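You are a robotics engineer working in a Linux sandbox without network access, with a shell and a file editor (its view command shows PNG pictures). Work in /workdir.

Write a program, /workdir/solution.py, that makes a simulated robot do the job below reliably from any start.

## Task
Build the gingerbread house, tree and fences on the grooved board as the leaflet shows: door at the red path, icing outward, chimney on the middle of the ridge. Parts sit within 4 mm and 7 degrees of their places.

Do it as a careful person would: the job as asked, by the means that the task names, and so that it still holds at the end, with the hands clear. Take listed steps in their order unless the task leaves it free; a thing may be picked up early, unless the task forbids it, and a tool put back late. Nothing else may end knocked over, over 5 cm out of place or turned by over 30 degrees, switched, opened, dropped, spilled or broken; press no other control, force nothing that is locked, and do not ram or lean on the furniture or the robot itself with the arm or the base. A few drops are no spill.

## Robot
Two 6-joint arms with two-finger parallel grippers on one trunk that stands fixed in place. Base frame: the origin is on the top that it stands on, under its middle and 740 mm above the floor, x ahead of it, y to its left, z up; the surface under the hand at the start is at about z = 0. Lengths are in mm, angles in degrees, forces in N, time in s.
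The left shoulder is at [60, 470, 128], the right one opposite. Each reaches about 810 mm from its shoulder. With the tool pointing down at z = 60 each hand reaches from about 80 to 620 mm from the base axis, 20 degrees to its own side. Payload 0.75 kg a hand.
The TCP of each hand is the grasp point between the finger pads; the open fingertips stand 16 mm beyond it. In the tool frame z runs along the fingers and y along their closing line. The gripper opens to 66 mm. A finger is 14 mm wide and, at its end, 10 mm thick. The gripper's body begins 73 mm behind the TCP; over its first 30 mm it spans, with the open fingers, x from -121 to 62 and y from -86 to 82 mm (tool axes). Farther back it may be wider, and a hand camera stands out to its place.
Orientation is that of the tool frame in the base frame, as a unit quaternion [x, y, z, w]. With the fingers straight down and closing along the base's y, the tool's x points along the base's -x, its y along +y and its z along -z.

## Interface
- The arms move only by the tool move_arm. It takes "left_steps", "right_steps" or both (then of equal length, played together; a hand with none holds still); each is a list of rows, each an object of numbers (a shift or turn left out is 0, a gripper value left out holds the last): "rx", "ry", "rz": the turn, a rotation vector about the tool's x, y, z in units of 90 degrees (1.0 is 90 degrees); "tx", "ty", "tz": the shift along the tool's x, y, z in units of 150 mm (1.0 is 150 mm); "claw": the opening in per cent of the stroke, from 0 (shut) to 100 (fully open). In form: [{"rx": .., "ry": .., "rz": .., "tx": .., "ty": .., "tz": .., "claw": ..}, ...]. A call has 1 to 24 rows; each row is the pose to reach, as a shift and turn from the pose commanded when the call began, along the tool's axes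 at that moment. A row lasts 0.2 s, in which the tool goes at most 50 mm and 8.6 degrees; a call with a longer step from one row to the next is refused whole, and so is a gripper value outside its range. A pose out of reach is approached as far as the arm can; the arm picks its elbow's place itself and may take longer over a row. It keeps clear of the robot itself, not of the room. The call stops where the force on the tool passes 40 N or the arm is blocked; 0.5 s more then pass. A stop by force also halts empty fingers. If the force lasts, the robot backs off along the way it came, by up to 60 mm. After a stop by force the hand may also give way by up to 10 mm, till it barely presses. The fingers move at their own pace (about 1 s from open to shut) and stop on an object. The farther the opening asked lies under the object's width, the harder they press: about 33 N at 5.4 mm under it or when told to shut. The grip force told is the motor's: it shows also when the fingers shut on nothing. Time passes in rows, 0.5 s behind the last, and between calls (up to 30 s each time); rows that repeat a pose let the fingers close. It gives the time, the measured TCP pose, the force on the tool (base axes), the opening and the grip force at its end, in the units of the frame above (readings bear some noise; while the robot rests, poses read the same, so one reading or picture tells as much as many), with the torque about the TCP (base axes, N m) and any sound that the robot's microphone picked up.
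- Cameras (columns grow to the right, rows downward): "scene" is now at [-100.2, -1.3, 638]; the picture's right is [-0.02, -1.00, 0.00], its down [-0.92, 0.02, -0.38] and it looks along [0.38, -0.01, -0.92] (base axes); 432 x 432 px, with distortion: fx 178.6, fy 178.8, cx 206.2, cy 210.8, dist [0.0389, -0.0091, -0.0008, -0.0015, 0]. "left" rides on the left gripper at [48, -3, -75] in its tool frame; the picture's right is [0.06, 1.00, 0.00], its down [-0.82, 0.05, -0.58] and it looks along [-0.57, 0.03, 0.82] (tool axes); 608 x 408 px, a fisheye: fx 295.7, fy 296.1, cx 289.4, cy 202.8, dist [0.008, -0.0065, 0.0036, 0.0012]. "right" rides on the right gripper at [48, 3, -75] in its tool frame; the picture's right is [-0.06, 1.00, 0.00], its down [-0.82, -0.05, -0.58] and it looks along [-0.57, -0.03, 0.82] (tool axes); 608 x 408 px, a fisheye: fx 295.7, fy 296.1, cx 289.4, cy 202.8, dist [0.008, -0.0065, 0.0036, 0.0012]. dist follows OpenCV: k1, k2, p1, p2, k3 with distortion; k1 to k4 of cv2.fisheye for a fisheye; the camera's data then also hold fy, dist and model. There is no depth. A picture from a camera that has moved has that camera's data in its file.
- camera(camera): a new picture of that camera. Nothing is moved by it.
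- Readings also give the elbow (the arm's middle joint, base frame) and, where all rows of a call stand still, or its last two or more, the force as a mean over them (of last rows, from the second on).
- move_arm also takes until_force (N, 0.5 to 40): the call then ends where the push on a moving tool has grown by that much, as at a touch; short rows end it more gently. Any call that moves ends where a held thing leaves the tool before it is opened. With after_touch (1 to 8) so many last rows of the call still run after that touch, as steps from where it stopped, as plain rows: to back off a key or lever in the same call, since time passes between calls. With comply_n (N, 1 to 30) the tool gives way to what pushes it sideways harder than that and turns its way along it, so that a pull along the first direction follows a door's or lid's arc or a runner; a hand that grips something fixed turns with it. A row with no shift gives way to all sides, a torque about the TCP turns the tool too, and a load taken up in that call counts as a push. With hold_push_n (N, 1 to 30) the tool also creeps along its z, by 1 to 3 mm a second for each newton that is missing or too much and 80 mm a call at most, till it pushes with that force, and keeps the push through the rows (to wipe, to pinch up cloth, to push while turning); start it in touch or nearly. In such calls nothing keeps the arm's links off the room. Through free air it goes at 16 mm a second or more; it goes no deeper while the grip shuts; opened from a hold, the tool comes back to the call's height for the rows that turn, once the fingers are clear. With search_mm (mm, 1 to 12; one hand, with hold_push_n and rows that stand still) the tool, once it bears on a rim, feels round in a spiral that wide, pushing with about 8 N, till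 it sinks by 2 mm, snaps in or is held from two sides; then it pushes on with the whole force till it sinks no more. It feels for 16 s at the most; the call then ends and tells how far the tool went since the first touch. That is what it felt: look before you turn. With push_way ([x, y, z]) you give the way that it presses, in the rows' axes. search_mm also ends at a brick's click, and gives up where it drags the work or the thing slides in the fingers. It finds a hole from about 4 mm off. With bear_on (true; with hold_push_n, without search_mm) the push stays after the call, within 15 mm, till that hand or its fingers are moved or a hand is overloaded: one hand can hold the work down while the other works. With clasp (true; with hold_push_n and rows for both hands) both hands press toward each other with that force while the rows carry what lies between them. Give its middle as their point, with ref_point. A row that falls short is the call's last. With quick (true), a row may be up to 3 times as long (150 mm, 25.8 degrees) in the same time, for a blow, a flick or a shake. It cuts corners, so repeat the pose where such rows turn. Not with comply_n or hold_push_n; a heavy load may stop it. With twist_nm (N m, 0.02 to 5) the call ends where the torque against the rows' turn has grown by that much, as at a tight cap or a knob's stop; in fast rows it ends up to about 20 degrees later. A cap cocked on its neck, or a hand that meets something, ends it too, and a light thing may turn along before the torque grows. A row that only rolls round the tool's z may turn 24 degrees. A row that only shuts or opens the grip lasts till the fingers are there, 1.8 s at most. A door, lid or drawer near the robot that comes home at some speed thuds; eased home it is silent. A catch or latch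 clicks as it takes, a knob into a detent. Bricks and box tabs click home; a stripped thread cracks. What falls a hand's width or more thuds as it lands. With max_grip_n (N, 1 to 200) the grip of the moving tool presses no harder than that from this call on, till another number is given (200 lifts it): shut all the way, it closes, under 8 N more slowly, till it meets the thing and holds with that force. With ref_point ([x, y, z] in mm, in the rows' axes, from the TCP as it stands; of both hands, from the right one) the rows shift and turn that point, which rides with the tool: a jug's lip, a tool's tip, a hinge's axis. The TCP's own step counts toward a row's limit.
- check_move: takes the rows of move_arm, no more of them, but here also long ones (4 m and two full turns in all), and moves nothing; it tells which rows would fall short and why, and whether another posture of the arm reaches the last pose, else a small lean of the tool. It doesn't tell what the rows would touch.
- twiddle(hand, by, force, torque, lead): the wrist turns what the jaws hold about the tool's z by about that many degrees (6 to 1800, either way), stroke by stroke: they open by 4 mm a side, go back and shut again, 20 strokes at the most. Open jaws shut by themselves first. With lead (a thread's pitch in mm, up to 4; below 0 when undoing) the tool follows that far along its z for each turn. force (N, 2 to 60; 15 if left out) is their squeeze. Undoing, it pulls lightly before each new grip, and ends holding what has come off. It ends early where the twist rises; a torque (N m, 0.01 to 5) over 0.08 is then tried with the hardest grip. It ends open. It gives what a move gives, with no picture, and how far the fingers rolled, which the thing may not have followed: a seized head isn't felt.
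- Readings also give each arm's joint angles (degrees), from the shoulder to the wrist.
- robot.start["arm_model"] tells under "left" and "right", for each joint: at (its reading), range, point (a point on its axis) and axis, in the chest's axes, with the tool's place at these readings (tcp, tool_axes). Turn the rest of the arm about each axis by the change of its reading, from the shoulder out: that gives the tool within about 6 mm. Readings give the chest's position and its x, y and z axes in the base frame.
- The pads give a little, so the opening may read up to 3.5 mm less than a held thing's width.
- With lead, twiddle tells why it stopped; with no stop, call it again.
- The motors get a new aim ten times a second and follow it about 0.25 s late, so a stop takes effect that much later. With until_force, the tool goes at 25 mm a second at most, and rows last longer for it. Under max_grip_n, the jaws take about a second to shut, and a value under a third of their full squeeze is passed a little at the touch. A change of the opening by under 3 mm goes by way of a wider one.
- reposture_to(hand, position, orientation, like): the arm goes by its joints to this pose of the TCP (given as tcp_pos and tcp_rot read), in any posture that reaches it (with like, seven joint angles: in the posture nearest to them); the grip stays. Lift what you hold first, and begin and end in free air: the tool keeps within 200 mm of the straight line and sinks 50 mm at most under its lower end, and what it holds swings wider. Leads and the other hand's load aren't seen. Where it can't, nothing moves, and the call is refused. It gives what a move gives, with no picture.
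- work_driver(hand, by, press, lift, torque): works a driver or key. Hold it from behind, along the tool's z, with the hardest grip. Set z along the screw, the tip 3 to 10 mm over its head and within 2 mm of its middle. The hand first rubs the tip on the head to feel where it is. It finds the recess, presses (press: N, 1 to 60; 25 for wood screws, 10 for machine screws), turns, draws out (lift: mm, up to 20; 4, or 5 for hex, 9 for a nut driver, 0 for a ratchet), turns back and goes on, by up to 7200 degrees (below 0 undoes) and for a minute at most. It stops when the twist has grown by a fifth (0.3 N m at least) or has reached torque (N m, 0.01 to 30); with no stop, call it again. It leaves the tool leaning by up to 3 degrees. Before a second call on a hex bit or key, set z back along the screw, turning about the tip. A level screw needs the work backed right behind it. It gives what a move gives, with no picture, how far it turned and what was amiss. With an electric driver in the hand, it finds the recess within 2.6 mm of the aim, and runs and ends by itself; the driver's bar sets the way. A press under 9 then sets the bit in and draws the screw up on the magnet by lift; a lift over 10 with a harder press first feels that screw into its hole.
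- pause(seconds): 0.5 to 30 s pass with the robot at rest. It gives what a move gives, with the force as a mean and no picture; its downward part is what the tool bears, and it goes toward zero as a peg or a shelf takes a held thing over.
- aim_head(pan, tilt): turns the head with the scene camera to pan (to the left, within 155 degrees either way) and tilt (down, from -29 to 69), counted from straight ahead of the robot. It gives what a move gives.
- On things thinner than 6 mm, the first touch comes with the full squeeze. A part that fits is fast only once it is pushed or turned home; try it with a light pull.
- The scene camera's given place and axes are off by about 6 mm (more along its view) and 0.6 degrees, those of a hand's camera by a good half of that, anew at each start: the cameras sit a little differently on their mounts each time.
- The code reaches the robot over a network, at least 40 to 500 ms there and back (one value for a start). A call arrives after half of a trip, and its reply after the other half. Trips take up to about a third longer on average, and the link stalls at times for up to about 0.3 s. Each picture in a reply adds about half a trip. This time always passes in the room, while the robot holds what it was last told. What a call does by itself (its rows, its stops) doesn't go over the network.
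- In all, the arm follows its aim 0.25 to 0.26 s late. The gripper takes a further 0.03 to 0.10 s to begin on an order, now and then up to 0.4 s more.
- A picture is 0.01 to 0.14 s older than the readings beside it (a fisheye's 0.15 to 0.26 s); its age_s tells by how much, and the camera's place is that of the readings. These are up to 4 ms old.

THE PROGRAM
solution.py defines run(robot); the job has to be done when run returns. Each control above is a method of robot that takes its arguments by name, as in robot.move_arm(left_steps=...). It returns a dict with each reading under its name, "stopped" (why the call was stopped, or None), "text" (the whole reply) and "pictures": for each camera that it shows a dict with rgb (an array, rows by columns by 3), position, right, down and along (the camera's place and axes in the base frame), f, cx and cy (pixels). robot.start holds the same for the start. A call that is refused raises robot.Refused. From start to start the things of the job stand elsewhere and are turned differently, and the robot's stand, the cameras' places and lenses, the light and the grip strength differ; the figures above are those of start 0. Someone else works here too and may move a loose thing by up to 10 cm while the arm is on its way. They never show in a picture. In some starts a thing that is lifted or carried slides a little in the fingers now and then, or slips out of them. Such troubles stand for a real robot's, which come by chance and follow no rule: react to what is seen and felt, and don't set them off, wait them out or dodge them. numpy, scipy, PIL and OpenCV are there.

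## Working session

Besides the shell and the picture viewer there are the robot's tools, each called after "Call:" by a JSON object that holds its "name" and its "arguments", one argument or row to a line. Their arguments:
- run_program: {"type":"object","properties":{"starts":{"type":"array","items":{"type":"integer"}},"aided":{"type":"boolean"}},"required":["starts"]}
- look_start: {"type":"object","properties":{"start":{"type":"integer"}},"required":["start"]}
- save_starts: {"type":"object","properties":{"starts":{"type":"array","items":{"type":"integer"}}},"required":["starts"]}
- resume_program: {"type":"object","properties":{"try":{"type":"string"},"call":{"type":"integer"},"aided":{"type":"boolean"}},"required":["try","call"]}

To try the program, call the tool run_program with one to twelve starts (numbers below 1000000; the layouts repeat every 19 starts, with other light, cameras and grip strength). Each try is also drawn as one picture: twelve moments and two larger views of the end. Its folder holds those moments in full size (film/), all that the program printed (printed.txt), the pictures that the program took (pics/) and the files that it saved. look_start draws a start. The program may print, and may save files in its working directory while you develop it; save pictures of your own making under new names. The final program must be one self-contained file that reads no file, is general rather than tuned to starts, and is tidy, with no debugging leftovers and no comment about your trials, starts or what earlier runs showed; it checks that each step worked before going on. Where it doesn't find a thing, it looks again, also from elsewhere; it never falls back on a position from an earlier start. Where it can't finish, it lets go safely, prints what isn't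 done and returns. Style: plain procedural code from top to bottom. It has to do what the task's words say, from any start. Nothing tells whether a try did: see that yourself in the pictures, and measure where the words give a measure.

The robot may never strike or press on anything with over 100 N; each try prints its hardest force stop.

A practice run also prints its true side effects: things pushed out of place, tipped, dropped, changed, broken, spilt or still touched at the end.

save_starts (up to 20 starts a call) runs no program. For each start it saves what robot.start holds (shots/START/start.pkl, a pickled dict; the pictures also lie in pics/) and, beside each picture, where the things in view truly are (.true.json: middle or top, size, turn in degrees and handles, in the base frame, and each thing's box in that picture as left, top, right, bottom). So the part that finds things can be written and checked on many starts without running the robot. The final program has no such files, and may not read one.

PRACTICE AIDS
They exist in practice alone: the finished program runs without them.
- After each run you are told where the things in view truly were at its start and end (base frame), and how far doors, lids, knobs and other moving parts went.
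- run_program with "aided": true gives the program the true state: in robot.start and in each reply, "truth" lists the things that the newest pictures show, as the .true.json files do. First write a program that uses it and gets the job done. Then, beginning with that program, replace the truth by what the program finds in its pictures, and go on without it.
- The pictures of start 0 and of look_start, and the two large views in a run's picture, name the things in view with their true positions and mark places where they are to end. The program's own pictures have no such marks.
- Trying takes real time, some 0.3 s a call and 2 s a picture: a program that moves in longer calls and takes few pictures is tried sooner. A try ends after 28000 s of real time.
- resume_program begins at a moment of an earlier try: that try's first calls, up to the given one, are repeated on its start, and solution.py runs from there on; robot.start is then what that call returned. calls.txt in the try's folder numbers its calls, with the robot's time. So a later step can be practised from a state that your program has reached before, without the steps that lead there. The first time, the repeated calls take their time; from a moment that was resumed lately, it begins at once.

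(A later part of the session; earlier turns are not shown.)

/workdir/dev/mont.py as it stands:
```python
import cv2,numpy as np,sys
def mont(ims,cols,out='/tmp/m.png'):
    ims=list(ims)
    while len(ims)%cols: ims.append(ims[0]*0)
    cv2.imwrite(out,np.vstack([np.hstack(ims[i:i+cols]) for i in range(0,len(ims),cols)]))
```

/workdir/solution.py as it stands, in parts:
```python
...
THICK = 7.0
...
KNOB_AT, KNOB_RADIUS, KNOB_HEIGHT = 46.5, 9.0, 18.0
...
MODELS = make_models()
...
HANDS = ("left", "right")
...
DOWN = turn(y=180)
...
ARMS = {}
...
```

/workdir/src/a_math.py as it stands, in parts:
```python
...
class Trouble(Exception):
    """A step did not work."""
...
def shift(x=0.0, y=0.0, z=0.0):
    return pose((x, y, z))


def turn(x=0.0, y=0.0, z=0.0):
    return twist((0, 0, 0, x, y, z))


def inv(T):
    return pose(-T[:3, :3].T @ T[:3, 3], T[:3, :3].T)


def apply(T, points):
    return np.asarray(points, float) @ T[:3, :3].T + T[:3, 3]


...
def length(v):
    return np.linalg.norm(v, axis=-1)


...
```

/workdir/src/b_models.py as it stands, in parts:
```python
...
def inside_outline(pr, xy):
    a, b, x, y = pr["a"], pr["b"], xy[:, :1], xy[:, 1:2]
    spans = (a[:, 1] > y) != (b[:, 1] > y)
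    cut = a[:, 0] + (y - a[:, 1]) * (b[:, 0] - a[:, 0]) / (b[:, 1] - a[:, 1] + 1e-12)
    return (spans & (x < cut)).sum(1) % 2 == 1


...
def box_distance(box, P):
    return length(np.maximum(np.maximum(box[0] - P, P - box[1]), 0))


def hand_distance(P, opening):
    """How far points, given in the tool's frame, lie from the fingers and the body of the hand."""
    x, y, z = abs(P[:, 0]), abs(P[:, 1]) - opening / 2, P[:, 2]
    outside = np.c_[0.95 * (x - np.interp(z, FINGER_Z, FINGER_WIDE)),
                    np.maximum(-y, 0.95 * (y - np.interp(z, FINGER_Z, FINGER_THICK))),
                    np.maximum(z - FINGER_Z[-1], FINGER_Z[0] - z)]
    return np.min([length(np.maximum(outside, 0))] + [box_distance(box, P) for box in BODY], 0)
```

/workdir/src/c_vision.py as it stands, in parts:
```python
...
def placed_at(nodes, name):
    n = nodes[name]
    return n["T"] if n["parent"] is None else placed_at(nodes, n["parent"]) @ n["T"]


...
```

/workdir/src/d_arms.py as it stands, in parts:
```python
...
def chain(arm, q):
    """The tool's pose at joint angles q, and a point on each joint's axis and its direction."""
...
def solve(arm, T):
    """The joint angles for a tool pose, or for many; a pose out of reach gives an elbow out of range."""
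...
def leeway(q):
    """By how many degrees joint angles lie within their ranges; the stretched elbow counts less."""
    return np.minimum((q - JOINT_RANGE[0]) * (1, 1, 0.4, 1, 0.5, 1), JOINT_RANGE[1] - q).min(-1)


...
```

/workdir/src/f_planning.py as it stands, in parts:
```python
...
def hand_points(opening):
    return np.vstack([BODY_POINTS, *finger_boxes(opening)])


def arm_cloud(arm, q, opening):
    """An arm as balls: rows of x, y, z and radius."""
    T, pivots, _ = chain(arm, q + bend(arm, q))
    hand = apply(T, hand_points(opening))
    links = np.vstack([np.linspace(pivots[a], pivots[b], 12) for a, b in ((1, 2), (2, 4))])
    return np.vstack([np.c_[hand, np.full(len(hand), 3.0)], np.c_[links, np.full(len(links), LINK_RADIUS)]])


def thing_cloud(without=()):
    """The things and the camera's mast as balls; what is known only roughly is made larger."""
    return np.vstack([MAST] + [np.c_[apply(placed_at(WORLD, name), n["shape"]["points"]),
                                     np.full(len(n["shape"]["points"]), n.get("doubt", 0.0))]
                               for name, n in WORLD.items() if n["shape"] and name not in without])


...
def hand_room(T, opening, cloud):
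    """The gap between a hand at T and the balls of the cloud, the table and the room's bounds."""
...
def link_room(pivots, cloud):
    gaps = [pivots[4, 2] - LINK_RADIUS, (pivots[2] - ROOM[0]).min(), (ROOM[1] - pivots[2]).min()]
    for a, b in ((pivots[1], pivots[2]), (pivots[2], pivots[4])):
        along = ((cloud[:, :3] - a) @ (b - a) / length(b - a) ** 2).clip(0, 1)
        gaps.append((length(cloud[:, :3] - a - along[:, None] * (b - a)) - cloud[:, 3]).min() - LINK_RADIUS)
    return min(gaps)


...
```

```bash
cd /workdir && cat src/e_motion.py src/g_job.py
```

```text
# ---------------------------------------------------------------- moving the soft arms

GIVE = np.array([0, 0.118, 0.102, 0.3, 0.3, 0])  # degrees of sag per N m
FRICTION = np.array([0.09, 0.16, 0.03, 0.17, 0.24, 0.11])  # degrees by which a moving joint trails
SCATTER = np.array([0.13, 0.2, 0.25, 0.13, 0.2, 0.17])  # degrees by which it stops off its aim
ROW_KEYS, ROW_UNITS = ("tx", "ty", "tz", "rx", "ry", "rz"), np.array([150, 150, 150, 90, 90, 90])
STROKE = 66.0
WORLD = {}


def slack(arm, q):
    """How far the commands must lie from the readings to bear the arm, and how much more to move a joint."""
    torques = weight_torques(arm, q)
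    return -GIVE * torques, FRICTION + 0.06 * abs(torques)


def take_readings(reply):
    for hand, arm in ARMS.items():
        arm.update(q=read_joints(arm, reply), opening=reply[hand + "_gripper_width"])
        WORLD[hand] = node(true_tool(arm))


def take_control(arm, start):
    """Lifts the hand a little to a stated pose, so that the commanded pose is known."""
    x, y, z = map(float, start[arm["hand"] + "_tcp_pos"])
    take_readings(arm["robot"].reposture_to(hand=arm["hand"], position=[x, y, z + 20], orientation=[0, 1, 0, 0]))
    arm["command"] = solve(arm, shift(x, y, z + 20) @ DOWN)


def send(arm, commands, opening=None):
    """Plays joint commands as rows."""
    steps = [arm["command"]]
    for q in commands:
        distance, angle = gap(chain(arm, steps[-1])[0], chain(arm, q)[0])
        steps += list(np.linspace(steps[-1], q, 2 + int(max(distance / 46, angle / 8)))[1:])
    claw = {} if opening is None else {"claw": float(np.clip(100 * opening / STROKE, 0, 100))}
    for first in range(1, len(steps), 24):
        back, batch = inv(chain(arm, arm["command"])[0]), steps[first:first + 24]
        rows = [dict(zip(ROW_KEYS, (untwist(back @ chain(arm, q)[0]) / ROW_UNITS).tolist()), **claw) for q in batch]
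        reply = arm["robot"].move_arm(**{arm["hand"] + "_steps": rows})
        take_readings(reply)
        arm["command"] = arm["q"] if reply["stopped"] else batch[-1]
        if reply["stopped"]:
            raise Trouble(f"the {arm['hand']} arm was stopped: {reply['stopped']}")


def set_opening(arm, opening):
    send(arm, [arm["command"]], opening)


def follow(arm, path, opening=None):
    """Leads the readings along joint angles, one for each row, making up for sag and friction."""
    path = np.vstack([arm["q"], *path])
    ways = np.sign(np.diff(path, axis=0)) * (np.ptp(path, axis=0) > 0.1)
    commands = [q + sag + way * friction for q, way in zip(path[1:], ways) for sag, friction in [slack(arm, q)]]
    send(arm, commands + commands[-1:], opening)


def eased(rows):
    """Shares of a way that would take so many rows at full speed, with a soft start and end."""
    count = int(np.ceil(min(rows + 3, np.sqrt(12 * rows) + (rows > 3) * rows)))
    middles = np.arange(max(count, 2)) + 0.5
    speeds = np.minimum(np.minimum(middles, middles[::-1]), 3)
    return np.cumsum(speeds) / speeds.sum()


def glide(arm, q, opening=None):
    """Goes to joint angles on a line in joint space."""
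    start, poses = arm["q"], [chain(arm, p)[0] for p in np.linspace(arm["q"], q, 5)]
    rows = max(4 * np.max([np.divide(gap(A, B), (38, 7)) for A, B in zip(poses, poses[1:])]), abs(q - start).max() / 8)
    ends = np.linspace(start, q, 2 + int(rows / 19))
    for a, b in zip(ends, ends[1:]):
        follow(arm, [a + (b - a) * u for u in eased(rows / (len(ends) - 1))], opening)


def reach_for(arm, T):
    q = joints_for(arm, T)
    if leeway(q) < 0:
        raise Trouble(f"a pose is out of the {arm['hand']} arm's reach")
    return q


def slide(arm, T, speed=12):
    """Goes straight to a tool pose, by so many mm a row."""
    start = true_tool(arm)
    way = untwist(inv(start) @ T)
    rows = max(length(way[:3]) / speed, length(way[3:]) / 4)
    follow(arm, [reach_for(arm, start @ twist(way * u)) for u in eased(rows)])


def aim_error(arm, T, points):
    """How points of the tool must shift for it to be at T, the weights of these shifts, and the joints' effect."""
    now, pivots, axes = chain(arm, arm["q"] + bend(arm, arm["q"]))
    points = np.vstack([points, (0, 0, -100), (0, 50, -100)])
    weights = np.tile((1, 1, 0.45), (len(points), 1))
    weights[-2:] *= 0.15
    at = apply(now, points)
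    J = np.radians(cross(axes[:, None], at[None] - pivots[:, None])) * weights
    return ((apply(T, points) - at) * weights).ravel(), J.reshape(6, -1).T


def nudge(arm, T, points):
    """A small step toward a tool pose, by those joints alone that bring the points nearer than they scatter."""
    error, J = aim_error(arm, T, points)
    choices = []
    for used in itertools.product((0, 1), repeat=6):
        A = J * used
        step = np.linalg.solve(A.T @ A + 0.5 * np.eye(6), A.T @ error)
        choices.append((((error - A @ step) ** 2).sum() + 0.5 * (step ** 2).sum() + ((A * SCATTER) ** 2).sum() / 2, step))
    step = min(choices[1:], key=lambda choice: choice[0])[1]
    if leeway(arm["q"] + step) < -1:
        raise Trouble(f"a pose is out of the {arm['hand']} arm's reach")
    (sag, friction), way = slack(arm, arm["q"]), np.sign(step)
    strain = arm["command"] - arm["q"] - sag
    pull = np.where(way == 0, strain.clip(-0.7 * friction, 0.7 * friction),
                    way * (way * strain).clip(friction, friction + 0.5))
    send(arm, [arm["q"] + sag + pull + step * u for u in (0.3, 0.75, 1)])


def settle(arm, T, points, tolerance):
    """Brings points of the tool to where they lie with the tool at T; tells how far off they stay."""
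    for tries in range(9, -1, -1):
        error = length(aim_error(arm, T, points)[0].reshape(-1, 3)).max()
        if error < tolerance * (1 if tries > 3 else 1.4) or not tries:
            return error
        if error > 6:
            slide(arm, T)
        else:
            nudge(arm, T, points)
# ---------------------------------------------------------------- the kit

LOOSE_SIGMA = np.array([3, 3, 1.5, 0.4, 0.4, 1.5])
SEATED_SIGMA = np.array([0.7, 0.4, 0.4, 1.5, 0.3, 0.3])
GRIP_SIGMA = np.array([3, 0.6, 3, 1, 4, 0.7])
EYE_SIGMA = np.array([2.5, 2.5, 2.5, 0.4, 0.4, 0.4])
HOUSE = shift(-40, 25, -14)
ROOF = shift(0, -60.4, 63.5) @ turn(x=SLOPE - 90) @ shift(y=-THICK / 2)
# In the leaflet's order: the model, the rack and the place in it, the place on the board, the heights above that
# place at which the part is lined up, and what it is fitted to.
PARTS = {
    "door gable": ("door gable", "wall rack", (0, 28, -12), HOUSE @ shift(y=-45), (34, 18), ()),
    "window gable": ("window gable", "wall rack", (0, 84, -12), HOUSE @ turn(z=180) @ shift(y=-45), (34, 18), ()),
    "first wall": ("wall", "wall rack", (0, -28, -12), HOUSE @ turn(z=-90) @ shift(0, -42, 14), (96, 73, 47),
                   ("door gable", "window gable")),
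    "second wall": ("wall", "wall rack", (0, -84, -12), HOUSE @ turn(z=90) @ shift(0, -42, 14), (96, 73, 47),
                    ("door gable", "window gable")),
    "first roof": ("roof", "roof rack", (-28, 26, -12), HOUSE @ turn(z=-90) @ ROOF, (30, 8),
                   ("door gable", "window gable")),
    "second roof": ("roof", "roof rack", (-28, 88, -12), HOUSE @ turn(z=90) @ ROOF, (30, 8),
                    ("door gable", "window gable")),
    "chimney": ("chimney", None, None, HOUSE @ shift(z=128), (40, 12), ("first roof", "second roof")),
    "lower tree": ("lower tree", "roof rack", (-50, -34, -12), shift(92, 35, -14), (34, 18), ()),
    "upper tree": ("upper tree", "roof rack", (50, -34, -8), shift(92, 35) @ turn(z=90), (76, 60, 35), ("lower tree",)),
    "first fence": ("fence", "roof rack", (-50, -84, -12), shift(-100, -76, -14), (34, 18), ()),
    "second fence": ("fence", "roof rack", (50, -84, -12), shift(20, -76, -14), (34, 18), ()),
}
SAME_BOTH_WAYS = ("chimney", "upper tree")
# How the things that stand on the table may lie, and the colour by which they are sought.
LOOSE = {
    "board": ([shift(z=20)], "red"),
    "roof rack": ([shift(z=18)], "wood"),
    "wall rack": ([shift(z=18)], "wood"),
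    "leaflet": ([np.eye(4)], "white"),
    "chimney": ([np.eye(4), shift(z=10.5) @ turn(x=88.4), shift(z=18) @ turn(y=88.4)], "ginger"),
}


def goals_of(name):
    return [PARTS[name][3] @ flip for flip in FLIPS[:1 + (name in SAME_BOTH_WAYS)]]
```

```bash
cd /workdir && cat src/f_planning.py; cat dev/lib.py dev/fake.py dev/mk.sh /tmp/a.py
```

```text
# ---------------------------------------------------------------- planning: room, ways and viewpoints

ROOM = np.array([(-150, -610, 0), (660, 610, 900)], float)
LINK_RADIUS = 45.0
BODY_POINTS = np.vstack([surface_points(prism(rectangle(a[0], b[0], a[1], b[1]), a[2], b[2], "white"), 9)
                         for a, b in BODY])
BODY_CORNERS = np.vstack([corners(box) for box in BODY])
MAST = np.c_[np.linspace((55, 0, 0), (-60, 0, 660), 30), np.full(30, 50.0)]


def held_by(hand):
    return [name for name, n in WORLD.items() if n["shape"] and hand in lineage(WORLD, name)]


def hand_points(opening):
    return np.vstack([BODY_POINTS, *finger_boxes(opening)])


def arm_cloud(arm, q, opening):
    """An arm as balls: rows of x, y, z and radius."""
    T, pivots, _ = chain(arm, q + bend(arm, q))
    hand = apply(T, hand_points(opening))
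    links = np.vstack([np.linspace(pivots[a], pivots[b], 12) for a, b in ((1, 2), (2, 4))])
    return np.vstack([np.c_[hand, np.full(len(hand), 3.0)], np.c_[links, np.full(len(links), LINK_RADIUS)]])


def thing_cloud(without=()):
    """The things and the camera's mast as balls; what is known only roughly is made larger."""
    return np.vstack([MAST] + [np.c_[apply(placed_at(WORLD, name), n["shape"]["points"]),
                                     np.full(len(n["shape"]["points"]), n.get("doubt", 0.0))]
                               for name, n in WORLD.items() if n["shape"] and name not in without])


def surroundings(arm):
    other = ARMS[arm["other"]]
    return np.vstack([thing_cloud(held_by(arm["hand"])), arm_cloud(other, other["q"], other["opening"])])


def hand_room(T, opening, cloud):
    """The gap between a hand at T and the balls of the cloud, the table and the room's bounds."""
    near = cloud[length(cloud[:, :3] - apply(T, (-20, 0, -90))) < 200 + cloud[:, 3]]
    tips = corners(((-6.5, -opening / 2 - 8, 16), (6.5, opening / 2 + 8, 16)))
    outer = apply(T, np.vstack([BODY_CORNERS, tips]))
    return min((hand_distance(apply(inv(T), near[:, :3]), opening) - near[:, 3]).min(initial=50),
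               (outer - ROOM[0]).min(), (ROOM[1] - outer).min())


def link_room(pivots, cloud):
    gaps = [pivots[4, 2] - LINK_RADIUS, (pivots[2] - ROOM[0]).min(), (ROOM[1] - pivots[2]).min()]
    for a, b in ((pivots[1], pivots[2]), (pivots[2], pivots[4])):
        along = ((cloud[:, :3] - a) @ (b - a) / length(b - a) ** 2).clip(0, 1)
        gaps.append((length(cloud[:, :3] - a - along[:, None] * (b - a)) - cloud[:, 3]).min() - LINK_RADIUS)
    return min(gaps)


def arm_room(arm, q, opening, cloud):
    """The gap between the arm, with what it holds, and the cloud."""
    T, pivots, _ = chain(arm, q + bend(arm, q))
    gaps = [hand_room(T, opening, cloud), link_room(pivots, cloud)]
    for name in held_by(arm["hand"]):
        at, box = T @ inv(WORLD[arm["hand"]]["T"]) @ placed_at(WORLD, name), WORLD[name]["shape"]["box"]
        gaps += [(box_distance(box, apply(inv(at), cloud[:, :3])) - cloud[:, 3]).min(), apply(at, corners(box))[:, 2].min()]
    return min(gaps)


def sweep(arm, a, b):
    """About how far any part of the hand or its load goes between two postures."""
    poses = [chain(arm, q)[0] for q in np.linspace(a, b, 3)]
    return sum(np.dot(gap(A, B), (1, 2.2)) for A, B in zip(poses, poses[1:])) + abs(a - b).max()


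def find_way(arm, goal, opening, margin):
    """Postures that lead to the goal through free air, or None; near the ends the margin may be as small as there."""
    cloud, start = surroundings(arm), arm["q"]
    ends = [(q, min(arm_room(arm, q, opening, cloud), margin) - 2.5) for q in (start, goal)]

    def spare(q):
        need = min([margin] + [room + 0.15 * sweep(arm, q, end) for end, room in ends])
        return arm_room(arm, q, opening, cloud) - need

    def passable(a, b):
        done, total = 0, sweep(arm, a, b) + 1e-6
        while done < total:
            room = spare(a + (b - a) * done / total)
            if room < 0:
                return False
            done += max(7, 1.5 * room)
        return True

    if passable(start, goal):
        return [goal]
    postures = [start, goal]
    for share, rise, pull in itertools.product((0, 0.25, 0.5, 0.75, 1), (0, 30, 70, 120, 180), (0, 70, 160)):
        T = true_tool(arm, start + (goal - start) * share)
        q = joints_for(arm, shift(*pull * unit((arm["shoulder"] - T[:3, 3]) * (1, 1, 0)) + (0, 0, rise)) @ T)
        if (rise or pull) and leeway(q) > 0 and spare(q) > 0:
            postures.append(q)
    costs = length((np.array(postures)[:, None] - postures) * (1, 1, 1, 0.7, 0.7, 0.3)) + 15
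    costs[0, 1], checked = 0, set()
    for _ in range(250):
        before, way = dijkstra(costs, indices=0, return_predecessors=True)[1], [1]
        if before[1] < 0:
            break
        while way[0]:
            way.insert(0, before[way[0]])
        for a, b in zip(way, way[1:]):
            if (a, b) not in checked and not passable(postures[a], postures[b]):
                costs[a, b] = costs[b, a] = 0
                break
            checked.add((a, b))
        else:
            return [postures[i] for i in way[1:]]
    return None


def rest_posture(arm):
    return solve(arm, shift(270, arm["side"] * 400, 320) @ DOWN)


def travel(arm, goal, opening=None):
    """Goes to a posture through free air; the other arm makes way if it must and can."""
    widest, other = max(arm["opening"], opening or 0), ARMS[arm["other"]]
    margin = 22 if len(arm["sightings"]) > 1 else 50
    way = find_way(arm, goal, widest, margin) or find_way(arm, goal, widest, margin / 2)
    if not way and not held_by(other["hand"]):
        for q in find_way(other, rest_posture(other), other["opening"], 15) or []:
            glide(other, q)
        way = find_way(arm, goal, widest, margin / 2)
    if not way:
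        raise Trouble(f"there is no free way for the {arm['hand']} arm")
    for q in way:
        glide(arm, q, opening)


def go_to_rest(arm):
    if abs(arm["q"] - rest_posture(arm)).max() > 8:
        travel(arm, rest_posture(arm))


def arm_boxes(arm, q, opening):
    """The corners of boxes that enclose an arm, in the base frame."""
    T, pivots, _ = chain(arm, q + bend(arm, q))
    boxes = [apply(T, box) for box in finger_boxes(opening) + [corners(box) for box in BODY]]
    balls = np.vstack([np.linspace(pivots[a], pivots[b], 7) for a, b in ((1, 2), (2, 4))])
    return boxes + [ball + corners(((-36,) * 3, (36,) * 3)) for ball in balls]


# Camera poses around a point: turn, height, distance, roll, and how far the point lies off the picture's middle.
STANDS = np.array(list(itertools.product(range(0, 360, 15), (22, 34, 46, 60), (190, 235, 290, 360),
                                         (-80, -40, 0, 40, 80), (8, 22))), float)
STAND_POSES = np.array([turn(z=a) @ turn(y=-b) @ shift(x=d) @ turn(y=-90) @ turn(z=-90 + r) @ turn(x=-off)
                        for a, b, d, r, off in STANDS])


def blank_view(arm, camera, opening, boxes):
    """What would be hidden in a picture from that place."""
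    view = dict(pic=arm["lens"], hidden=np.zeros(arm["lens"]["rgb"].shape[:2], np.uint8))
    hide_boxes(view, finger_boxes(opening), inv(camera_mount(arm)), 7)
    hide_boxes(view, boxes, inv(camera), 5)
    return view


def viewpoints(arm, nodes, tracked, other, cloud, boxes, cost, count, margin=35):
    """Postures, best first, from which the arm's camera would see the tracked things, each with the error left.

    cost(postures, stands, cameras) ranks the places; of each direction the best free one is tried.
    """
    name = tracked[0]
    cameras = shift(*apply(placed_at(nodes, name), nodes[name]["shape"]["box"].mean(0))) @ STAND_POSES
    postures = solve(arm, cameras @ inv(camera_mount(arm))) - arm["errors"][:6]
    costs = np.where(leeway(postures) > 4, cost(postures, STANDS, cameras), np.inf)
    found, tries = [], {}
    for i in np.argsort(costs)[:np.isfinite(costs).sum()]:
        direction = tuple(STANDS[i, :2])
        tries[direction] = tries.get(direction, 0) + 1
        if len(found) < count and tries[direction] < 7 and arm_room(arm, postures[i], STROKE, cloud) > margin:
            tries[direction] = 7
            scene = dict(nodes, eye=node(cameras[i], sigma=None if other == "eye" else EYE_SIGMA))
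            error = foreseen_error(scene, blank_view(arm, cameras[i], STROKE, boxes), "eye", tracked, other)
            found.append((error, costs[i], postures[i]))
    return sorted(found, key=lambda item: item[0] + 0.08 * item[1])


# ---------------------------------------------------------------- planning: grasps and hand-overs
# A grasp is the tool's pose in the part's frame, the width that it closes on, and a cost.

PAD = np.array(list(itertools.product((-5, 0, 5), (0,), (14, 8, 2.5, -4))), float)
FLIPS = (np.eye(4), turn(z=180))
PLAY, DRAW_BACK = 19.0, 38.0


def edge_grasps(shape):
    """Grasps over a plate's edge, leaning in the plate's plane."""
    slab, grasps, depths = shape["prisms"][0], [], np.arange(-110, 60, 2.0)
    middle = shape["points"][:, 2].mean()
    for tilt, across in itertools.product((0, 10, -10, 20, -20, 30, -30, 45, -45, 60, -60, 75, -75, 90, -90),
                                          range(-70, 71, 10)):
        line = shift(z=middle) @ turn(y=tilt) @ DOWN @ shift(x=across)
        pads = apply(line, PAD + np.outer(depths, (0, 0, 1))[:, None]).reshape(-1, 3)
        cover = inside_outline(slab, pads[:, [0, 2]]).reshape(len(depths), -1).mean(1)
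        first = np.argmax(cover > 0.7)
        for k in (first, first + 3, first + 7):
            if k < len(depths) and cover[k] > 0.7:
                T = line @ shift(z=depths[k])
                cost = 2 * (1 - cover[k]) + abs(apply(T, (0, 0, 8))[0]) / 40 + (tilt / 45) ** 2
                grasps += [dict(T=T @ flip, width=THICK, cost=cost) for flip in FLIPS]
    return grasps


def knob_grasps():
    """Grasps of a roof's knob with the fingertips; the hand's camera should face the icing."""
    knob = shift(0, -THICK / 2 - KNOB_HEIGHT / 2 - 2.5, KNOB_AT)
    return [dict(T=knob @ turn(y=roll) @ turn(x=lean) @ turn(z=90) @ DOWN @ FLIPS[flip] @ shift(z=-7),
                 width=2 * KNOB_RADIUS, cost=flip + ((lean - 30) / 25) ** 2 + (roll / 35) ** 2)
            for lean in (20, 25, 30, 35, 45, 60, 75, 90) for roll in (0, 15, -15, 30, -30, 45, -45) for flip in (0, 1)]


def block_grasps():
    """Grasps of the chimney, across its depth or its width."""
    return [dict(T=shift(z=height) @ turn(z=side) @ turn(y=tilt) @ DOWN @ flip @ shift(z=-back), width=width,
                 cost=side / 300 + (tilt / 50) ** 2 + back / 20 + abs(height - 38) / 20)
            for side, width in ((0, 24.0), (90, 39.0)) for tilt in range(-90, 91, 10) for flip in FLIPS
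            for height in (32, 38) for back in (2, 7, 11)]


def make_grasps(name):
    shape = MODELS[name]
    grasps = block_grasps() if name == "chimney" else edge_grasps(shape)
    if name == "roof":
        grasps = knob_grasps() + [dict(grasp, cost=grasp["cost"] + 5) for grasp in grasps]
    return grasps


def usable(arm, name, grasps, stations, most):
    """The best grasps with which the arm can hold the part at each (pose, lift) station and let go there."""
    tools = np.array([[U for T, lift in stations for U in (T @ g["T"], T @ g["T"] @ shift(z=-DRAW_BACK),
                                                           shift(z=lift) @ T @ g["T"])] for g in grasps])
    postures = (solve(arm, tools.reshape(-1, 4, 4)) - arm["errors"][:6]).reshape(len(grasps), -1, 6)
    spare, cloud = leeway(postures).min(1), thing_cloud([name])
    costs = np.array([g["cost"] for g in grasps]) + 2 * np.exp(-spare.clip(0) / 5)
    found = []
    for i in np.argsort(costs):
        if spare[i] > 3 and (len(found) < most or costs[i] < found[-1][0]):
            opening = grasps[i]["width"] + PLAY
            room = min(hand_room(T, opening, cloud) for T in tools[i, ::3])
            room = min([room] + [hand_room(T, opening, cloud) for T in tools[i, 1::3]] * int(room > 2.5))
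            if (room > 2.5 and hand_distance(apply(inv(grasps[i]["T"]), WORLD[name]["shape"]["points"]), opening).min() > 3
                    and min(link_room(chain(arm, q)[1], cloud) for q in postures[i, ::3]) > 10):
                found = sorted(found + [(costs[i] + 3 * np.exp(-room / 4), grasps[i])], key=lambda item: item[0])[:most]
    return found


MEETINGS = np.array([shift(x, y, z) @ turn(z=yaw) @ turn(x=lean) @ turn(y=tilt)
                     for x, y, z in itertools.product((240, 320), (-90, 0, 90), (260, 330))
                     for yaw in range(0, 360, 30) for lean in (0, 30, -30) for tilt in range(-90, 91, 15)])


def meeting(name, giver, given, taker, taken):
    """A pose of the part in the air at which one hand can take it from the other, or None."""
    between = inv(given["T"]) @ taken["T"]
    points = hand_points(taken["width"] + PLAY)
    for back, wide in ((0, PLAY), (DRAW_BACK / 2, 0)):
        if hand_distance(apply(between @ shift(z=-back), points), given["width"] + wide).min() < 16:
            return None
    poses = MEETINGS @ shift(*-WORLD[name]["shape"]["box"].mean(0))
    postures = [solve(arm, poses @ grasp["T"] @ shift(z=-back)) - arm["errors"][:6]
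                for arm, grasp in ((giver, given), (taker, taken)) for back in (0, DRAW_BACK)]
    scores, cloud = np.min([leeway(q) for q in postures], 0).clip(None, 18) + 15 * poses[:, 2, 2], thing_cloud([name])
    scores[np.min([leeway(q) for q in postures], 0) < 5] = -np.inf
    for i in np.argsort(-scores)[:min(25, np.isfinite(scores).sum())]:
        pivots = chain(taker, postures[2][i])[1]
        if (min(hand_room(poses[i] @ grasp["T"], STROKE, cloud) for grasp in (given, taken)) > 35
                and (box_distance(WORLD[name]["shape"]["box"], apply(inv(poses[i]), cloud[:, :3])) - cloud[:, 3]).min() > 35
                and link_room(chain(giver, postures[0][i])[1], cloud) > 30
                and link_room(pivots, np.vstack([cloud, arm_cloud(giver, postures[0][i], STROKE)])) > 30):
            return poses[i]
    return None


def plan_carry(name, grasps, goals, lift, holding=None):
    """How to bring a part to one of its goals: the goal's number and a list of (arm, grasp, meeting pose or None).

    The first entry picks the part up, unless `holding` names the arm and the grasp that hold it already.
    """
    source, plans = [] if holding else [(placed_at(WORLD, name), 30)], []
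    first_choices = [(holding[0], [holding[1]])] if holding else [(arm, grasps) for arm in ARMS.values()]
    for (arm, choices), (k, goal) in itertools.product(first_choices, enumerate(goals)):
        plans += [(cost, k, [(arm, grasp, None)]) for cost, grasp in usable(arm, name, choices, source + [(goal, lift)], 1)]
    if min([plan[0] for plan in plans], default=np.inf) > 4:
        starts = [(0, *holding)] if holding else [(cost, arm, grasp) for arm in ARMS.values()
                                                  for cost, grasp in usable(arm, name, grasps, source, 250)]
        ends = [(cost, arm, grasp, k) for arm in ARMS.values() for k, goal in enumerate(goals)
                for cost, grasp in usable(arm, name, grasps, [(goal, lift)], 20)]
        pairs = sorted(((2 + 0.3 * a[0] + b[0], a, b) for a in starts for b in ends if a[1] is not b[1]),
                       key=lambda pair: pair[0])
        for cost, (_, giver, given), (_, taker, taken, k) in pairs:
            place = meeting(name, giver, given, taker, taken)
            if place is not None:
                plans.append((cost, k, [(giver, given, None), (taker, taken, place)]))
                break
    if not plans:
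        raise Trouble(f"no grasp brings the {name} to its place")
    return min(plans, key=lambda plan: plan[0])[1:]
import glob,pickle,json,sys,time
for _f in sorted(glob.glob('/workdir/src/*.py')): exec(compile(open(_f).read(),_f,'exec'))
sys.path.insert(0,'/workdir/dev')
from mont import mont
np.set_printoptions(suppress=True,linewidth=220,precision=2)
def loadpic(f):
    p=json.load(open(f.replace('.png','.json'))); p['rgb']=cv2.imread(f)[:,:,::-1].copy(); return p
def overlay(nodes,cam,view,tracked,s=2,reach=1.5,allpts=False):
    im=cv2.resize(np.ascontiguousarray(view['pic']['rgb'][:,:,::-1]),None,fx=s,fy=s,interpolation=cv2.INTER_CUBIC)
    im=(255*(im/255.)**.75).astype('u1')
    cs,_=cv2.findContours(cv2.resize(view['hidden'],None,fx=s,fy=s,interpolation=0),cv2.RETR_LIST,cv2.CHAIN_APPROX_NONE); cv2.drawContours(im,cs,-1,(255,128,0),1)
    things=[(n['shape'],placed_at(nodes,k)) for k,n in nodes.items() if n['shape']]
    for k in tracked:
        if allpts:
            for u in project(view['pic'],apply(inv(placed_at(nodes,cam))@placed_at(nodes,k),nodes[k]['shape']['edges'][:,:3])):
                cv2.circle(im,tuple(((u+.5)*s-.5).round().astype(int)),0,(255,255,0),-1)
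        se=visible_edges(view,placed_at(nodes,cam),nodes[k]['shape'],placed_at(nodes,k),things)
        if not len(se['P']): continue
        o=find_edges(view,se,reach)
        for u,oo in zip(se['uv'],o):
            cv2.circle(im,tuple(((u+.5)*s-.5).round().astype(int)),1,(0,0,255) if np.isnan(oo) else (0,255,0) if abs(oo)<.5 else (0,255,255),-1)
    return np.ascontiguousarray(im[::-1,::-1])
def tcp(r,h): return pose(r[h+'_tcp_pos'],Rotation.from_quat(r[h+'_tcp_rot']).as_matrix())
def truth(s):
    return json.load(open(f'/workdir/shots/{s%19}/pics/000_scene.true.json'))['things']
def tpose(t,z=None):
    return shift(t['centre'][0],t['centre'][1],t['foot_top_z'][1] if z is None else z)@turn(z=t['yaw'])
def tget(tr,n): return [t for t in tr if n in t['name']]
class FR: pass
def chimney_pose(t):
    c=np.array(t['centre'],float)
    if t['tilt']<10: return shift(c[0],c[1],0)@turn(z=t['yaw'])
    st=LOOSE['chimney'][0][1 if c[2]<15 else 2]
    return shift(c[0],c[1])@turn(z=t['yaw'])@shift(*-apply(st,(0,0,26.5))[:2])@st
def setup(s):
    r=FR(); r.start=pickle.load(open(f'/workdir/shots/{s}/start.pkl','rb')); WORLD.clear()
    for h in HANDS: ARMS[h]=make_arm(r,h)
    take_readings(r.start)
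    for h,a in ARMS.items(): a['q']=rest_posture(a); WORLD[h]=node(true_tool(a)); a['sightings']=[0,0,0]
    tr=truth(s)
    for n in ('board','roof rack','wall rack'): WORLD[n]=node(tpose(tget(tr,n)[0]),None,MODELS[n],LOOSE_SIGMA)
    WORLD['leaflet']=node(tpose(tget(tr,'leaflet')[0],0),None,MODELS['leaflet']); WORLD['leaflet']['doubt']=12
    for n,(m,rack,at,*_) in PARTS.items():
        if rack: WORLD[n]=node(shift(*at),rack,MODELS[m],SEATED_SIGMA)
    c=tget(tr,'chimney') or tget(json.load(open(f'/workdir/shots/{s}/pics/000_right.true.json'))['things'],'chimney')
    WORLD['chimney']=node(chimney_pose(c[0]),None,MODELS['chimney'],LOOSE_SIGMA)
    return r
cd /workdir; (for f in src/*.py; do cat $f; echo; echo; done; [ -n "$1" ] && cat $1) > solution.py
exec(open('/workdir/dev/lib.py').read())
exec(open('/workdir/dev/fake.py').read())
G={m:make_grasps(m) for m in {p[0] for p in PARTS.values()}}
print({k:len(v) for k,v in G.items()})
for s in eval(sys.argv[1]):
    setup(s); t0=time.time(); out=''
    for name,(m,rack,at,goal,stages,sup) in PARTS.items():
        B=WORLD['board']['T']
        try:
            k,pl=plan_carry(name,G[m],[B@g for g in goals_of(name)],stages[0])
            out+=' '+'>'.join('%s%.0f(%.1f)'%(a['hand'][0],np.degrees(np.arccos(-((B@goals_of(name)[k]@g['T']) if i==len(pl)-1 else placed_at(WORLD,name)@g['T'])[2,2].clip(-1,1))),g['cost']) for i,(a,g,_) in enumerate(pl))
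        except Trouble as e: out+=' NONE'; k=0
        WORLD[name]=node(goals_of(name)[k],'board',MODELS[m],SEATED_SIGMA)
    print(s,out,'%.0fs'%(time.time()-t0),flush=True)
```

View /workdir/start0/pics/000_scene.png

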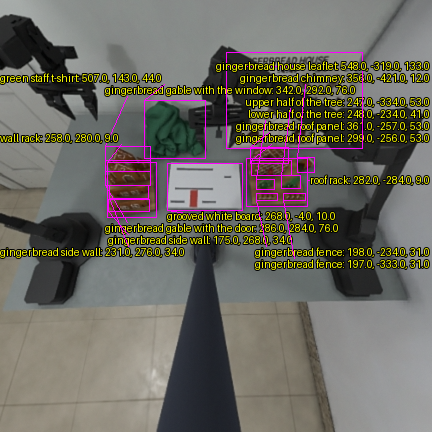

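```bash
cd /workdir && ls runs runs/005* runs/005*/pics | head -80; cat shots/0/pics/000_scene.true.json | python3 -c "
import json,sys
d=json.load(sys.stdin)
for k,v in d.items():
    if k!='things': print(k,v)
for t in d['things']: print(t)
"
```

```text
runs:
002_start0
003_start0
004_start0
005_start0
006_start0
006_start14
007_start1
007_start2
007_start3
007_start4
007_start5
007_start6

runs/005_start0:
calls.txt
film
film.png
log.pkl
moves.pkl
pics
printed.txt
solution.py

runs/005_start0/pics:
000_left.json
000_left.png
000_right.json
000_right.png
000_scene.json
000_scene.png
007_left.json
007_left.png
013_left.json
013_left.png
022_right.json
022_right.png
023_left.json
023_left.png
027_right.json
027_right.png
032_right.json
032_right.png
045_left.json
045_left.png
051_left.json
051_left.png
059_right.json
059_right.png
060_left.json
060_left.png
064_right.json
064_right.png
069_right.json
069_right.png
082_left.json
082_left.png
088_left.json
088_left.png
094_right.json
094_right.png
095_left.json
095_left.png
098_right.json
098_right.png
103_right.json
103_right.png
120_right.json
120_right.png
125_right.json
125_right.png
134_left.json
134_left.png
135_right.json
135_right.png
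138_left.json
138_left.png
143_left.json
143_left.png
154_right.json
time_s 0.0
{'name': 'grooved white board', 'centre': [268.0, -4.0, 10.0], 'size': [280.0, 200.0, 20.0], 'yaw': -92.0, 'tilt': 0, 'foot_top_z': [0.0, 20.0], 'box': [167, 163, 242, 210]}
{'name': 'gingerbread gable with the door', 'centre': [286.0, 284.0, 76.0], 'size': [144.0, 7.0, 139.0], 'yaw': -82.0, 'tilt': 0, 'foot_top_z': [6.0, 145.0], 'box': [105, 160, 150, 185]}
{'name': 'gingerbread gable with the window', 'centre': [342.0, 292.0, 76.0], 'size': [144.0, 7.0, 139.0], 'yaw': -82.0, 'tilt': 0, 'foot_top_z': [6.0, 145.0], 'box': [105, 146, 150, 171]}
{'name': 'gingerbread side wall', 'centre': [175.0, 268.0, 34.0], 'size': [125.0, 7.0, 56.0], 'yaw': -82.0, 'tilt': 0, 'foot_top_z': [6.0, 62.0], 'box': [108, 199, 149, 211]}
{'name': 'gingerbread roof panel', 'centre': [299.0, -256.0, 53.0], 'size': [124.0, 93.0, 25.0], 'yaw': -90.0, 'tilt': 90, 'foot_top_z': [6.0, 99.0], 'box': [251, 160, 291, 175]}
{'name': 'gingerbread fence', 'centre': [198.0, -234.0, 31.0], 'size': [68.0, 7.0, 49.0], 'yaw': -90.0, 'tilt': 0, 'foot_top_z': [6.0, 55.0], 'box': [256, 193, 277, 200]}
{'name': 'gingerbread side wall', 'centre': [231.0, 276.0, 34.0], 'size': [125.0, 7.0, 56.0], 'yaw': -82.0, 'tilt': 0, 'foot_top_z': [6.0, 62.0], 'box': [109, 185, 148, 198]}
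{'name': 'gingerbread roof panel', 'centre': [361.0, -257.0, 53.0], 'size': [124.0, 93.0, 25.0], 'yaw': -90.0, 'tilt': 90, 'foot_top_z': [6.0, 99.0], 'box': [250, 147, 288, 163]}
{'name': 'gingerbread fence', 'centre': [197.0, -333.0, 31.0], 'size': [68.0, 7.0, 49.0], 'yaw': -90.0, 'tilt': 0, 'foot_top_z': [6.0, 55.0], 'box': [283, 193, 305, 200]}
{'name': 'lower half of the tree', 'centre': [248.0, -234.0, 41.0], 'size': [64.0, 7.0, 70.0], 'yaw': -90.0, 'tilt': 0, 'foot_top_z': [6.0, 76.0], 'box': [256, 179, 274, 189]}
{'name': 'upper half of the tree', 'centre': [247.0, -334.0, 53.0], 'size': [64.0, 7.0, 86.0], 'yaw': -90.0, 'tilt': 0, 'foot_top_z': [10.0, 96.0], 'box': [281, 175, 300, 188]}
{'name': 'gingerbread chimney', 'centre': [356.0, -421.0, 12.0], 'size': [39.0, 24.0, 53.0], 'yaw': -152.0, 'tilt': 89, 'foot_top_z': [-1.0, 24.0], 'box': [297, 157, 314, 172]}
{'name': 'wall rack', 'centre': [258.0, 280.0, 9.0], 'size': [170.0, 210.0, 18.0], 'yaw': -82.0, 'tilt': 0, 'foot_top_z': [0.0, 18.0], 'box': [107, 162, 156, 217]}
{'name': 'green staff t-shirt', 'centre': [507.0, 143.0, 44.0], 'corners': [[416.0, 214.0, 3.0], [442.0, -5.0, 7.0], [591.0, 42.0, 2.0], [570.0, 218.0, 61.0]], 'top_z': 144.0, 'box': [144, 100, 205, 158]}
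{'name': 'roof rack', 'centre': [282.0, -284.0, 9.0], 'size': [200.0, 210.0, 18.0], 'yaw': -90.0, 'tilt': 0, 'foot_top_z': [0.0, 18.0], 'box': [246, 158, 307, 206]}
{'name': 'gingerbread house leaflet', 'centre': [548.0, -319.0, 133.0], 'size': [420.0, 193.0, 265.0], 'yaw': -91.0, 'tilt': 0, 'foot_top_z': [0.0, 265.0], 'box': [226, 52, 362, 148]}
```

```bash
cd /workdir && python3 - <<'EOF'
s=open('src/f_planning.py').read()
i=s.index('# ---------------------------------------------------------------- planning: grasps and hand-overs')
s=s[:i]+'''# ---------------------------------------------------------------- planning: grasps and hand-overs
# A grasp is the tool's pose in the part's frame, the width that it closes on, and a cost.

PAD = np.array(list(itertools.product((-5, 0, 5), (0,), (14, 8, 2.5, -4))), float)
FLIPS = (np.eye(4), turn(z=180))
PLAY, LEAST_PLAY, DRAW_BACK = 19.0, 8.0, 38.0


def edge_grasps(shape):
    """Grasps over a plate's edge, leaning in the plate's plane."""
    slab, grasps, depths = shape["prisms"][0], [], np.arange(-110, 60, 2.0)
    middle = shape["points"][:, 2].mean()
    for tilt, across in itertools.product((0, 10, -10, 20, -20, 30, -30, 45, -45, 60, -60, 75, -75, 90, -90),
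                                          range(-70, 71, 10)):
        line = shift(z=middle) @ turn(y=tilt) @ DOWN @ shift(x=across)
        pads = apply(line, PAD + np.outer(depths, (0, 0, 1))[:, None]).reshape(-1, 3)
        cover = inside_outline(slab, pads[:, [0, 2]]).reshape(len(depths), -1).mean(1)
        first = np.argmax(cover > 0.7)
        for k in (first, first + 3, first + 7):
            if k < len(depths) and cover[k] > 0.7:
                T = line @ shift(z=depths[k])
                cost = 2 * (1 - cover[k]) + abs(apply(T, (0, 0, 8))[0]) / 40 + (tilt / 45) ** 2
                grasps += [dict(T=T @ flip, width=THICK, cost=cost) for flip in FLIPS]
    return grasps


def knob_grasps():
    """Grasps of a roof's knob with the fingertips; the hand's camera should face the icing."""
    knob = shift(0, -THICK / 2 - KNOB_HEIGHT / 2 - 3.5, KNOB_AT)
    return [dict(T=knob @ turn(y=roll) @ turn(x=lean) @ turn(z=90) @ DOWN @ FLIPS[flip] @ shift(z=-8),
                 width=2 * KNOB_RADIUS, cost=flip + ((lean - 30) / 25) ** 2 + (roll / 35) ** 2)
            for lean in (20, 25, 30, 35, 45, 60, 75, 90) for roll in (0, 15, -15, 30, -30, 45, -45) for flip in (0, 1)]


def block_grasps():
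    """Grasps of the chimney, across its depth or its width."""
    return [dict(T=shift(z=height) @ turn(z=side) @ turn(y=tilt) @ DOWN @ flip @ shift(z=-back), width=width,
                 cost=side / 300 + (tilt / 50) ** 2 + back / 15 + abs(height - 38) / 20)
            for side, width in ((0, 24.0), (90, 39.0)) for tilt in range(-100, 101, 10) for flip in FLIPS
            for height in (24, 32, 38) for back in (2, 7, 10, 12)]


def make_grasps(name):
    shape = MODELS[name]
    grasps = block_grasps() if name == "chimney" else edge_grasps(shape)
    if name == "roof":
        grasps = knob_grasps() + [dict(grasp, cost=grasp["cost"] + 5) for grasp in grasps]
    return grasps


def grasp_room(T, opening, cloud, need=2.5):
    """The room round a hand at T and drawn back from there; a thinned cloud rules most places out."""
    room = hand_room(T, opening, cloud[::11])
    for back in (0, DRAW_BACK):
        room = min(room, hand_room(T @ shift(z=-back), opening, cloud)) if room > need else room
    return room


def station(name, grasps, T, lift, play):
    """A place where a part is taken or left, with what each grasp costs each arm there in reach."""
    tools, own = T @ np.array([grasp["T"] for grasp in grasps]), apply(T, WORLD[name]["shape"]["points"])
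    cloud = np.vstack([thing_cloud([name]), np.c_[own, np.zeros(len(own))]])
    reach = {}
    for hand, arm in ARMS.items():
        spare = np.min([leeway(solve(arm, U) - arm["errors"][:6])
                        for U in (tools, tools @ shift(z=-DRAW_BACK), shift(z=lift) @ tools)], 0)
        reach[hand] = np.where(spare > 3, 2 * np.exp(-spare.clip(0) / 5), np.inf)
    return dict(tools=tools, openings=[grasp["width"] + play for grasp in grasps], cloud=cloud, reach=reach,
                near=cloud[length(cloud[:, :3] - T[:3, 3]) < 330])


def crowding(place, hand, i):
    """What a grasp costs at a station for lack of room."""
    room = grasp_room(place["tools"][i], place["openings"][i], place["near"])
    if room < 2.5 or link_room(chain(ARMS[hand], solve(ARMS[hand], place["tools"][i]))[1], place["cloud"][::3]) < 10:
        return np.inf
    return 3 * np.exp(-room / 4)


def cheapest(hand, costs, places, most):
    """The (cost, number) of the best grasps that suit an arm at all these stations."""
    costs, found = costs + sum(place["reach"][hand] for place in places), []
    for i in np.argsort(costs)[:np.isfinite(costs).sum()]:
        cost, limit = costs[i], found[-1][0] if len(found) == most else np.inf
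        for place in places:
            cost += crowding(place, hand, i) if cost < limit else 0
        if cost < limit:
            found = sorted(found + [(cost, i)])[:most]
    return found


MEETINGS = np.array([shift(x, y, z) @ turn(z=yaw) @ turn(x=lean) @ turn(y=tilt)
                     for x, y, z in itertools.product((230, 310), (-90, 0, 90), (260, 330))
                     for yaw in range(0, 360, 30) for lean in (0, 40, -40) for tilt in range(-90, 91, 15)])


def hands_apart(grasps, taken):
    """The gap between a hand with each of the grasps and another that comes for the grasp `taken`."""
    points = np.vstack([apply(taken["T"], hand_points(taken["width"] + PLAY)[::4]),
                        apply(taken["T"] @ shift(z=-DRAW_BACK / 2), hand_points(taken["width"])[2::4])])
    return np.array([hand_distance(apply(inv(grasp["T"]), points), grasp["width"] + LEAST_PLAY).min()
                     for grasp in grasps])


def meeting(name, giver, given, taker, taken):
    """A pose of the part in the air at which one hand can take it from the other, or None."""
    box = WORLD[name]["shape"]["box"]
    poses, cloud = MEETINGS @ shift(*-box.mean(0)), thing_cloud([name])[::3]
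    postures = [solve(arm, poses @ grasp["T"] @ shift(z=-back)) - arm["errors"][:6]
                for arm, grasp in ((giver, given), (taker, taken)) for back in (0, DRAW_BACK)]
    spare = np.min([leeway(q) for q in postures], 0)
    scores = np.where(spare > 5, spare.clip(None, 18) + 15 * poses[:, 2, 2], -np.inf)
    for i in np.argsort(-scores)[:min(40, np.isfinite(scores).sum())]:
        pivots = chain(taker, postures[2][i])[1]
        if (min(hand_room(poses[i] @ grasp["T"], STROKE, cloud) for grasp in (given, taken)) > 35
                and (box_distance(box, apply(inv(poses[i]), cloud[:, :3])) - cloud[:, 3]).min() > 35
                and link_room(chain(giver, postures[0][i])[1], cloud) > 30
                and link_room(pivots, np.vstack([cloud, arm_cloud(giver, postures[0][i], STROKE)])) > 30):
            return poses[i]
    return None


def plan_carry(name, grasps, goals, lift, holding=None):
    """How to bring a part to one of its goals: the goal's number and a list of (arm, grasp, meeting pose or None).

    The first entry picks the part up, unless `holding` names the hand and the grasp that hold it already.
    """
    grasps = grasps + ([holding[1]] if holding else [])
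    costs, plans = np.array([grasp["cost"] for grasp in grasps]), []
    sources = [] if holding else [station(name, grasps, placed_at(WORLD, name), 30, PLAY)]
    firsts = {holding[0]: np.r_[np.full(len(grasps) - 1, np.inf), 0]} if holding else dict.fromkeys(HANDS, costs)
    targets = [station(name, grasps, goal, lift, LEAST_PLAY) for goal in goals]
    for (hand, first), (k, target) in itertools.product(firsts.items(), enumerate(targets)):
        plans += [(cost, k, [(ARMS[hand], grasps[i], None)]) for cost, i in cheapest(hand, first, [target] + sources, 1)]
    ends = [] if min([plan[0] for plan in plans], default=np.inf) < 4 else [
        (cost, hand, j, k) for hand in HANDS for k, target in enumerate(targets) if ARMS[hand]["other"] in firsts
        for cost, j in cheapest(hand, costs, [target], 12)]
    for cost, hand, j, k in sorted(ends):
        taker, giver = ARMS[hand], ARMS[ARMS[hand]["other"]]
        first = 0.3 * firsts[giver["hand"]]
        if 3 + cost < min([plan[0] for plan in plans], default=np.inf):
            some = np.flatnonzero(np.isfinite(first + sum(place["reach"][giver["hand"]] for place in sources)))
            apart = hands_apart([grasps[i] for i in some], grasps[j])
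            first[some] += np.where(apart > HANDS_APART, 3 * np.exp(-apart / 12), np.inf)
            for extra, i in cheapest(giver["hand"], first, sources, 4):
                place = meeting(name, giver, grasps[i], taker, grasps[j])
                if place is not None:
                    plans.append((2 + cost + extra, k, [(giver, grasps[i], None), (taker, grasps[j], place)]))
                    break
    if not plans:
        raise Trouble(f"no grasp brings the {name} to its place")
    return min(plans, key=lambda plan: plan[0])[1:]
'''
s=s.replace("PLAY, LEAST_PLAY, DRAW_BACK = 19.0, 8.0, 38.0","PLAY, LEAST_PLAY, DRAW_BACK, HANDS_APART = 19.0, 8.0, 38.0, 14.0")
s=s.replace("MAST = np.c_[np.linspace((55, 0, 0), (-60, 0, 660), 30), np.full(30, 50.0)]","MAST = np.c_[np.linspace((10, 0, 0), (-100, 0, 660), 60), np.full(60, 50.0)]")
open('src/f_planning.py','w').write(s)
EOF
export OMP_NUM_THREADS=1; (timeout 550 python3 /tmp/a.py "range(0,19,2)" > /tmp/o1 2>&1 &) ; timeout 550 python3 /tmp/a.py "range(1,19,2)" > /tmp/o2 2>&1; sleep 20; cat /tmp/o1 /tmp/o2
```

```text
{'fence': 462, 'upper tree': 430, 'window gable': 1186, 'roof': 1186, 'lower tree': 414, 'chimney': 1008, 'wall': 830, 'door gable': 1178}
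0  l0(0.0) l10(0.1) l0(0.0) l0(0.0) r19(0.2) r4(0.0) r70(3.8) r0(0.2) r0(0.3) r10(1.1) r0(0.2) 13s
2  l20(0.2) l0(0.0) l0(0.0) l0(0.0) r14(0.0) r19(0.2) r10(0.2) r20(0.7) r45(1.5) r0(0.2) r0(0.2) 6s
4  l0(0.0) l0(0.0) l0(0.0) l0(0.0) r19(0.2) r4(0.0) r70(2.4) r10(0.2) r0(0.3) l45(1.5) NONE 11s
6  l20(0.2) l45(2.4)>r0(0.0) NONE l20(1.3) r19(0.2) r14(0.0) r10(0.2) r0(0.2) r0(0.3) NONE r0(0.2) 13s
8  l0(0.0) l0(0.0) l0(0.0) l0(0.0) r14(0.0) r19(0.2) r12(5.8)>l0(0.1) r0(0.2) r10(0.6) r10(0.4) r0(0.2) 11s
10  l0(0.0) l0(0.0) l0(0.0) l10(0.5) r14(0.0) r19(0.2) r12(5.8)>l0(0.1) r10(0.5) r30(1.0) r0(0.2) r0(0.2) 15s
12  l10(0.1) l10(0.1) l0(0.0) l60(2.6)>r0(0.3) r19(0.2) r19(0.2) r10(0.2) r0(0.2) r0(0.3) r0(0.2) r0(0.2) 9s
14  l30(0.6) l0(0.0) l0(0.0) l10(0.5) r14(0.0) r19(0.2) r10(0.2) r20(0.7) r30(1.0) r0(0.2) r0(0.2) 7s
16  l10(0.1) l10(0.1) l0(0.0) NONE r19(0.2) r14(0.0) r20(0.6) r0(0.2) r0(0.3) r0(0.2) r0(0.2) 9s
18  l0(0.0) l30(1.1) l10(0.7) l0(0.0) r14(0.0) r14(0.0) r10(0.2) r0(0.2) r0(0.3) l45(1.3) r10(1.3) 7s
{'fence': 462, 'chimney': 1008, 'wall': 830, 'upper tree': 430, 'door gable': 1178, 'window gable': 1186, 'lower tree': 414, 'roof': 1186}
1  l10(0.1) l30(1.9)>r0(0.0) l60(3.7)>r0(0.0) l20(1.3) r19(0.2) r19(0.2) r80(3.0) r0(0.2) r0(0.3) NONE r0(0.2) 18s
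3  l10(0.1) l20(0.2) l0(0.0) NONE r19(0.2) r14(0.0) r10(0.2) r0(0.2) r0(0.3) r0(0.2) r0(0.2) 8s
5  l10(0.1) l20(0.2) l0(0.0) NONE r19(0.2) r14(0.0) r10(0.5) r0(0.2) r0(0.3) r0(0.2) r0(0.2) 9s
7  l20(0.2) l20(0.2) NONE l0(0.0) r19(0.2) r19(0.2) r0(0.1) r0(0.2) r0(0.3) r0(0.2) r0(0.2) 9s
9  l0(0.0) l0(0.0) l0(0.0) l0(0.0) r19(0.2) r9(0.0) r10(0.5) r0(0.2) r0(0.3) r0(0.2) r0(0.2) 6s
11  l10(0.1) l0(0.0) l0(0.0) l0(0.0) r14(0.0) r23(0.3) r20(0.6) r10(0.5) r45(1.9)>l30(1.0) r0(0.2) r0(0.2) 10s
13  l10(0.1) l0(0.0) l0(0.0) l0(0.0) r14(0.0) r19(0.2) r50(1.5) r0(0.2) r0(0.3) r0(0.2) r0(0.2) 8s
15  l0(0.0) l10(0.1) l0(0.0) l0(0.0) r19(0.2) r9(0.0) r20(0.6) r0(0.2) r0(0.3) r0(0.2) r0(0.2) 7s
17  l0(0.0) l0(0.0) l0(0.0) l0(0.0) r19(0.2) r9(0.0) r20(0.6) r0(0.2) r0(0.3) r0(0.2) NONE 7s
```

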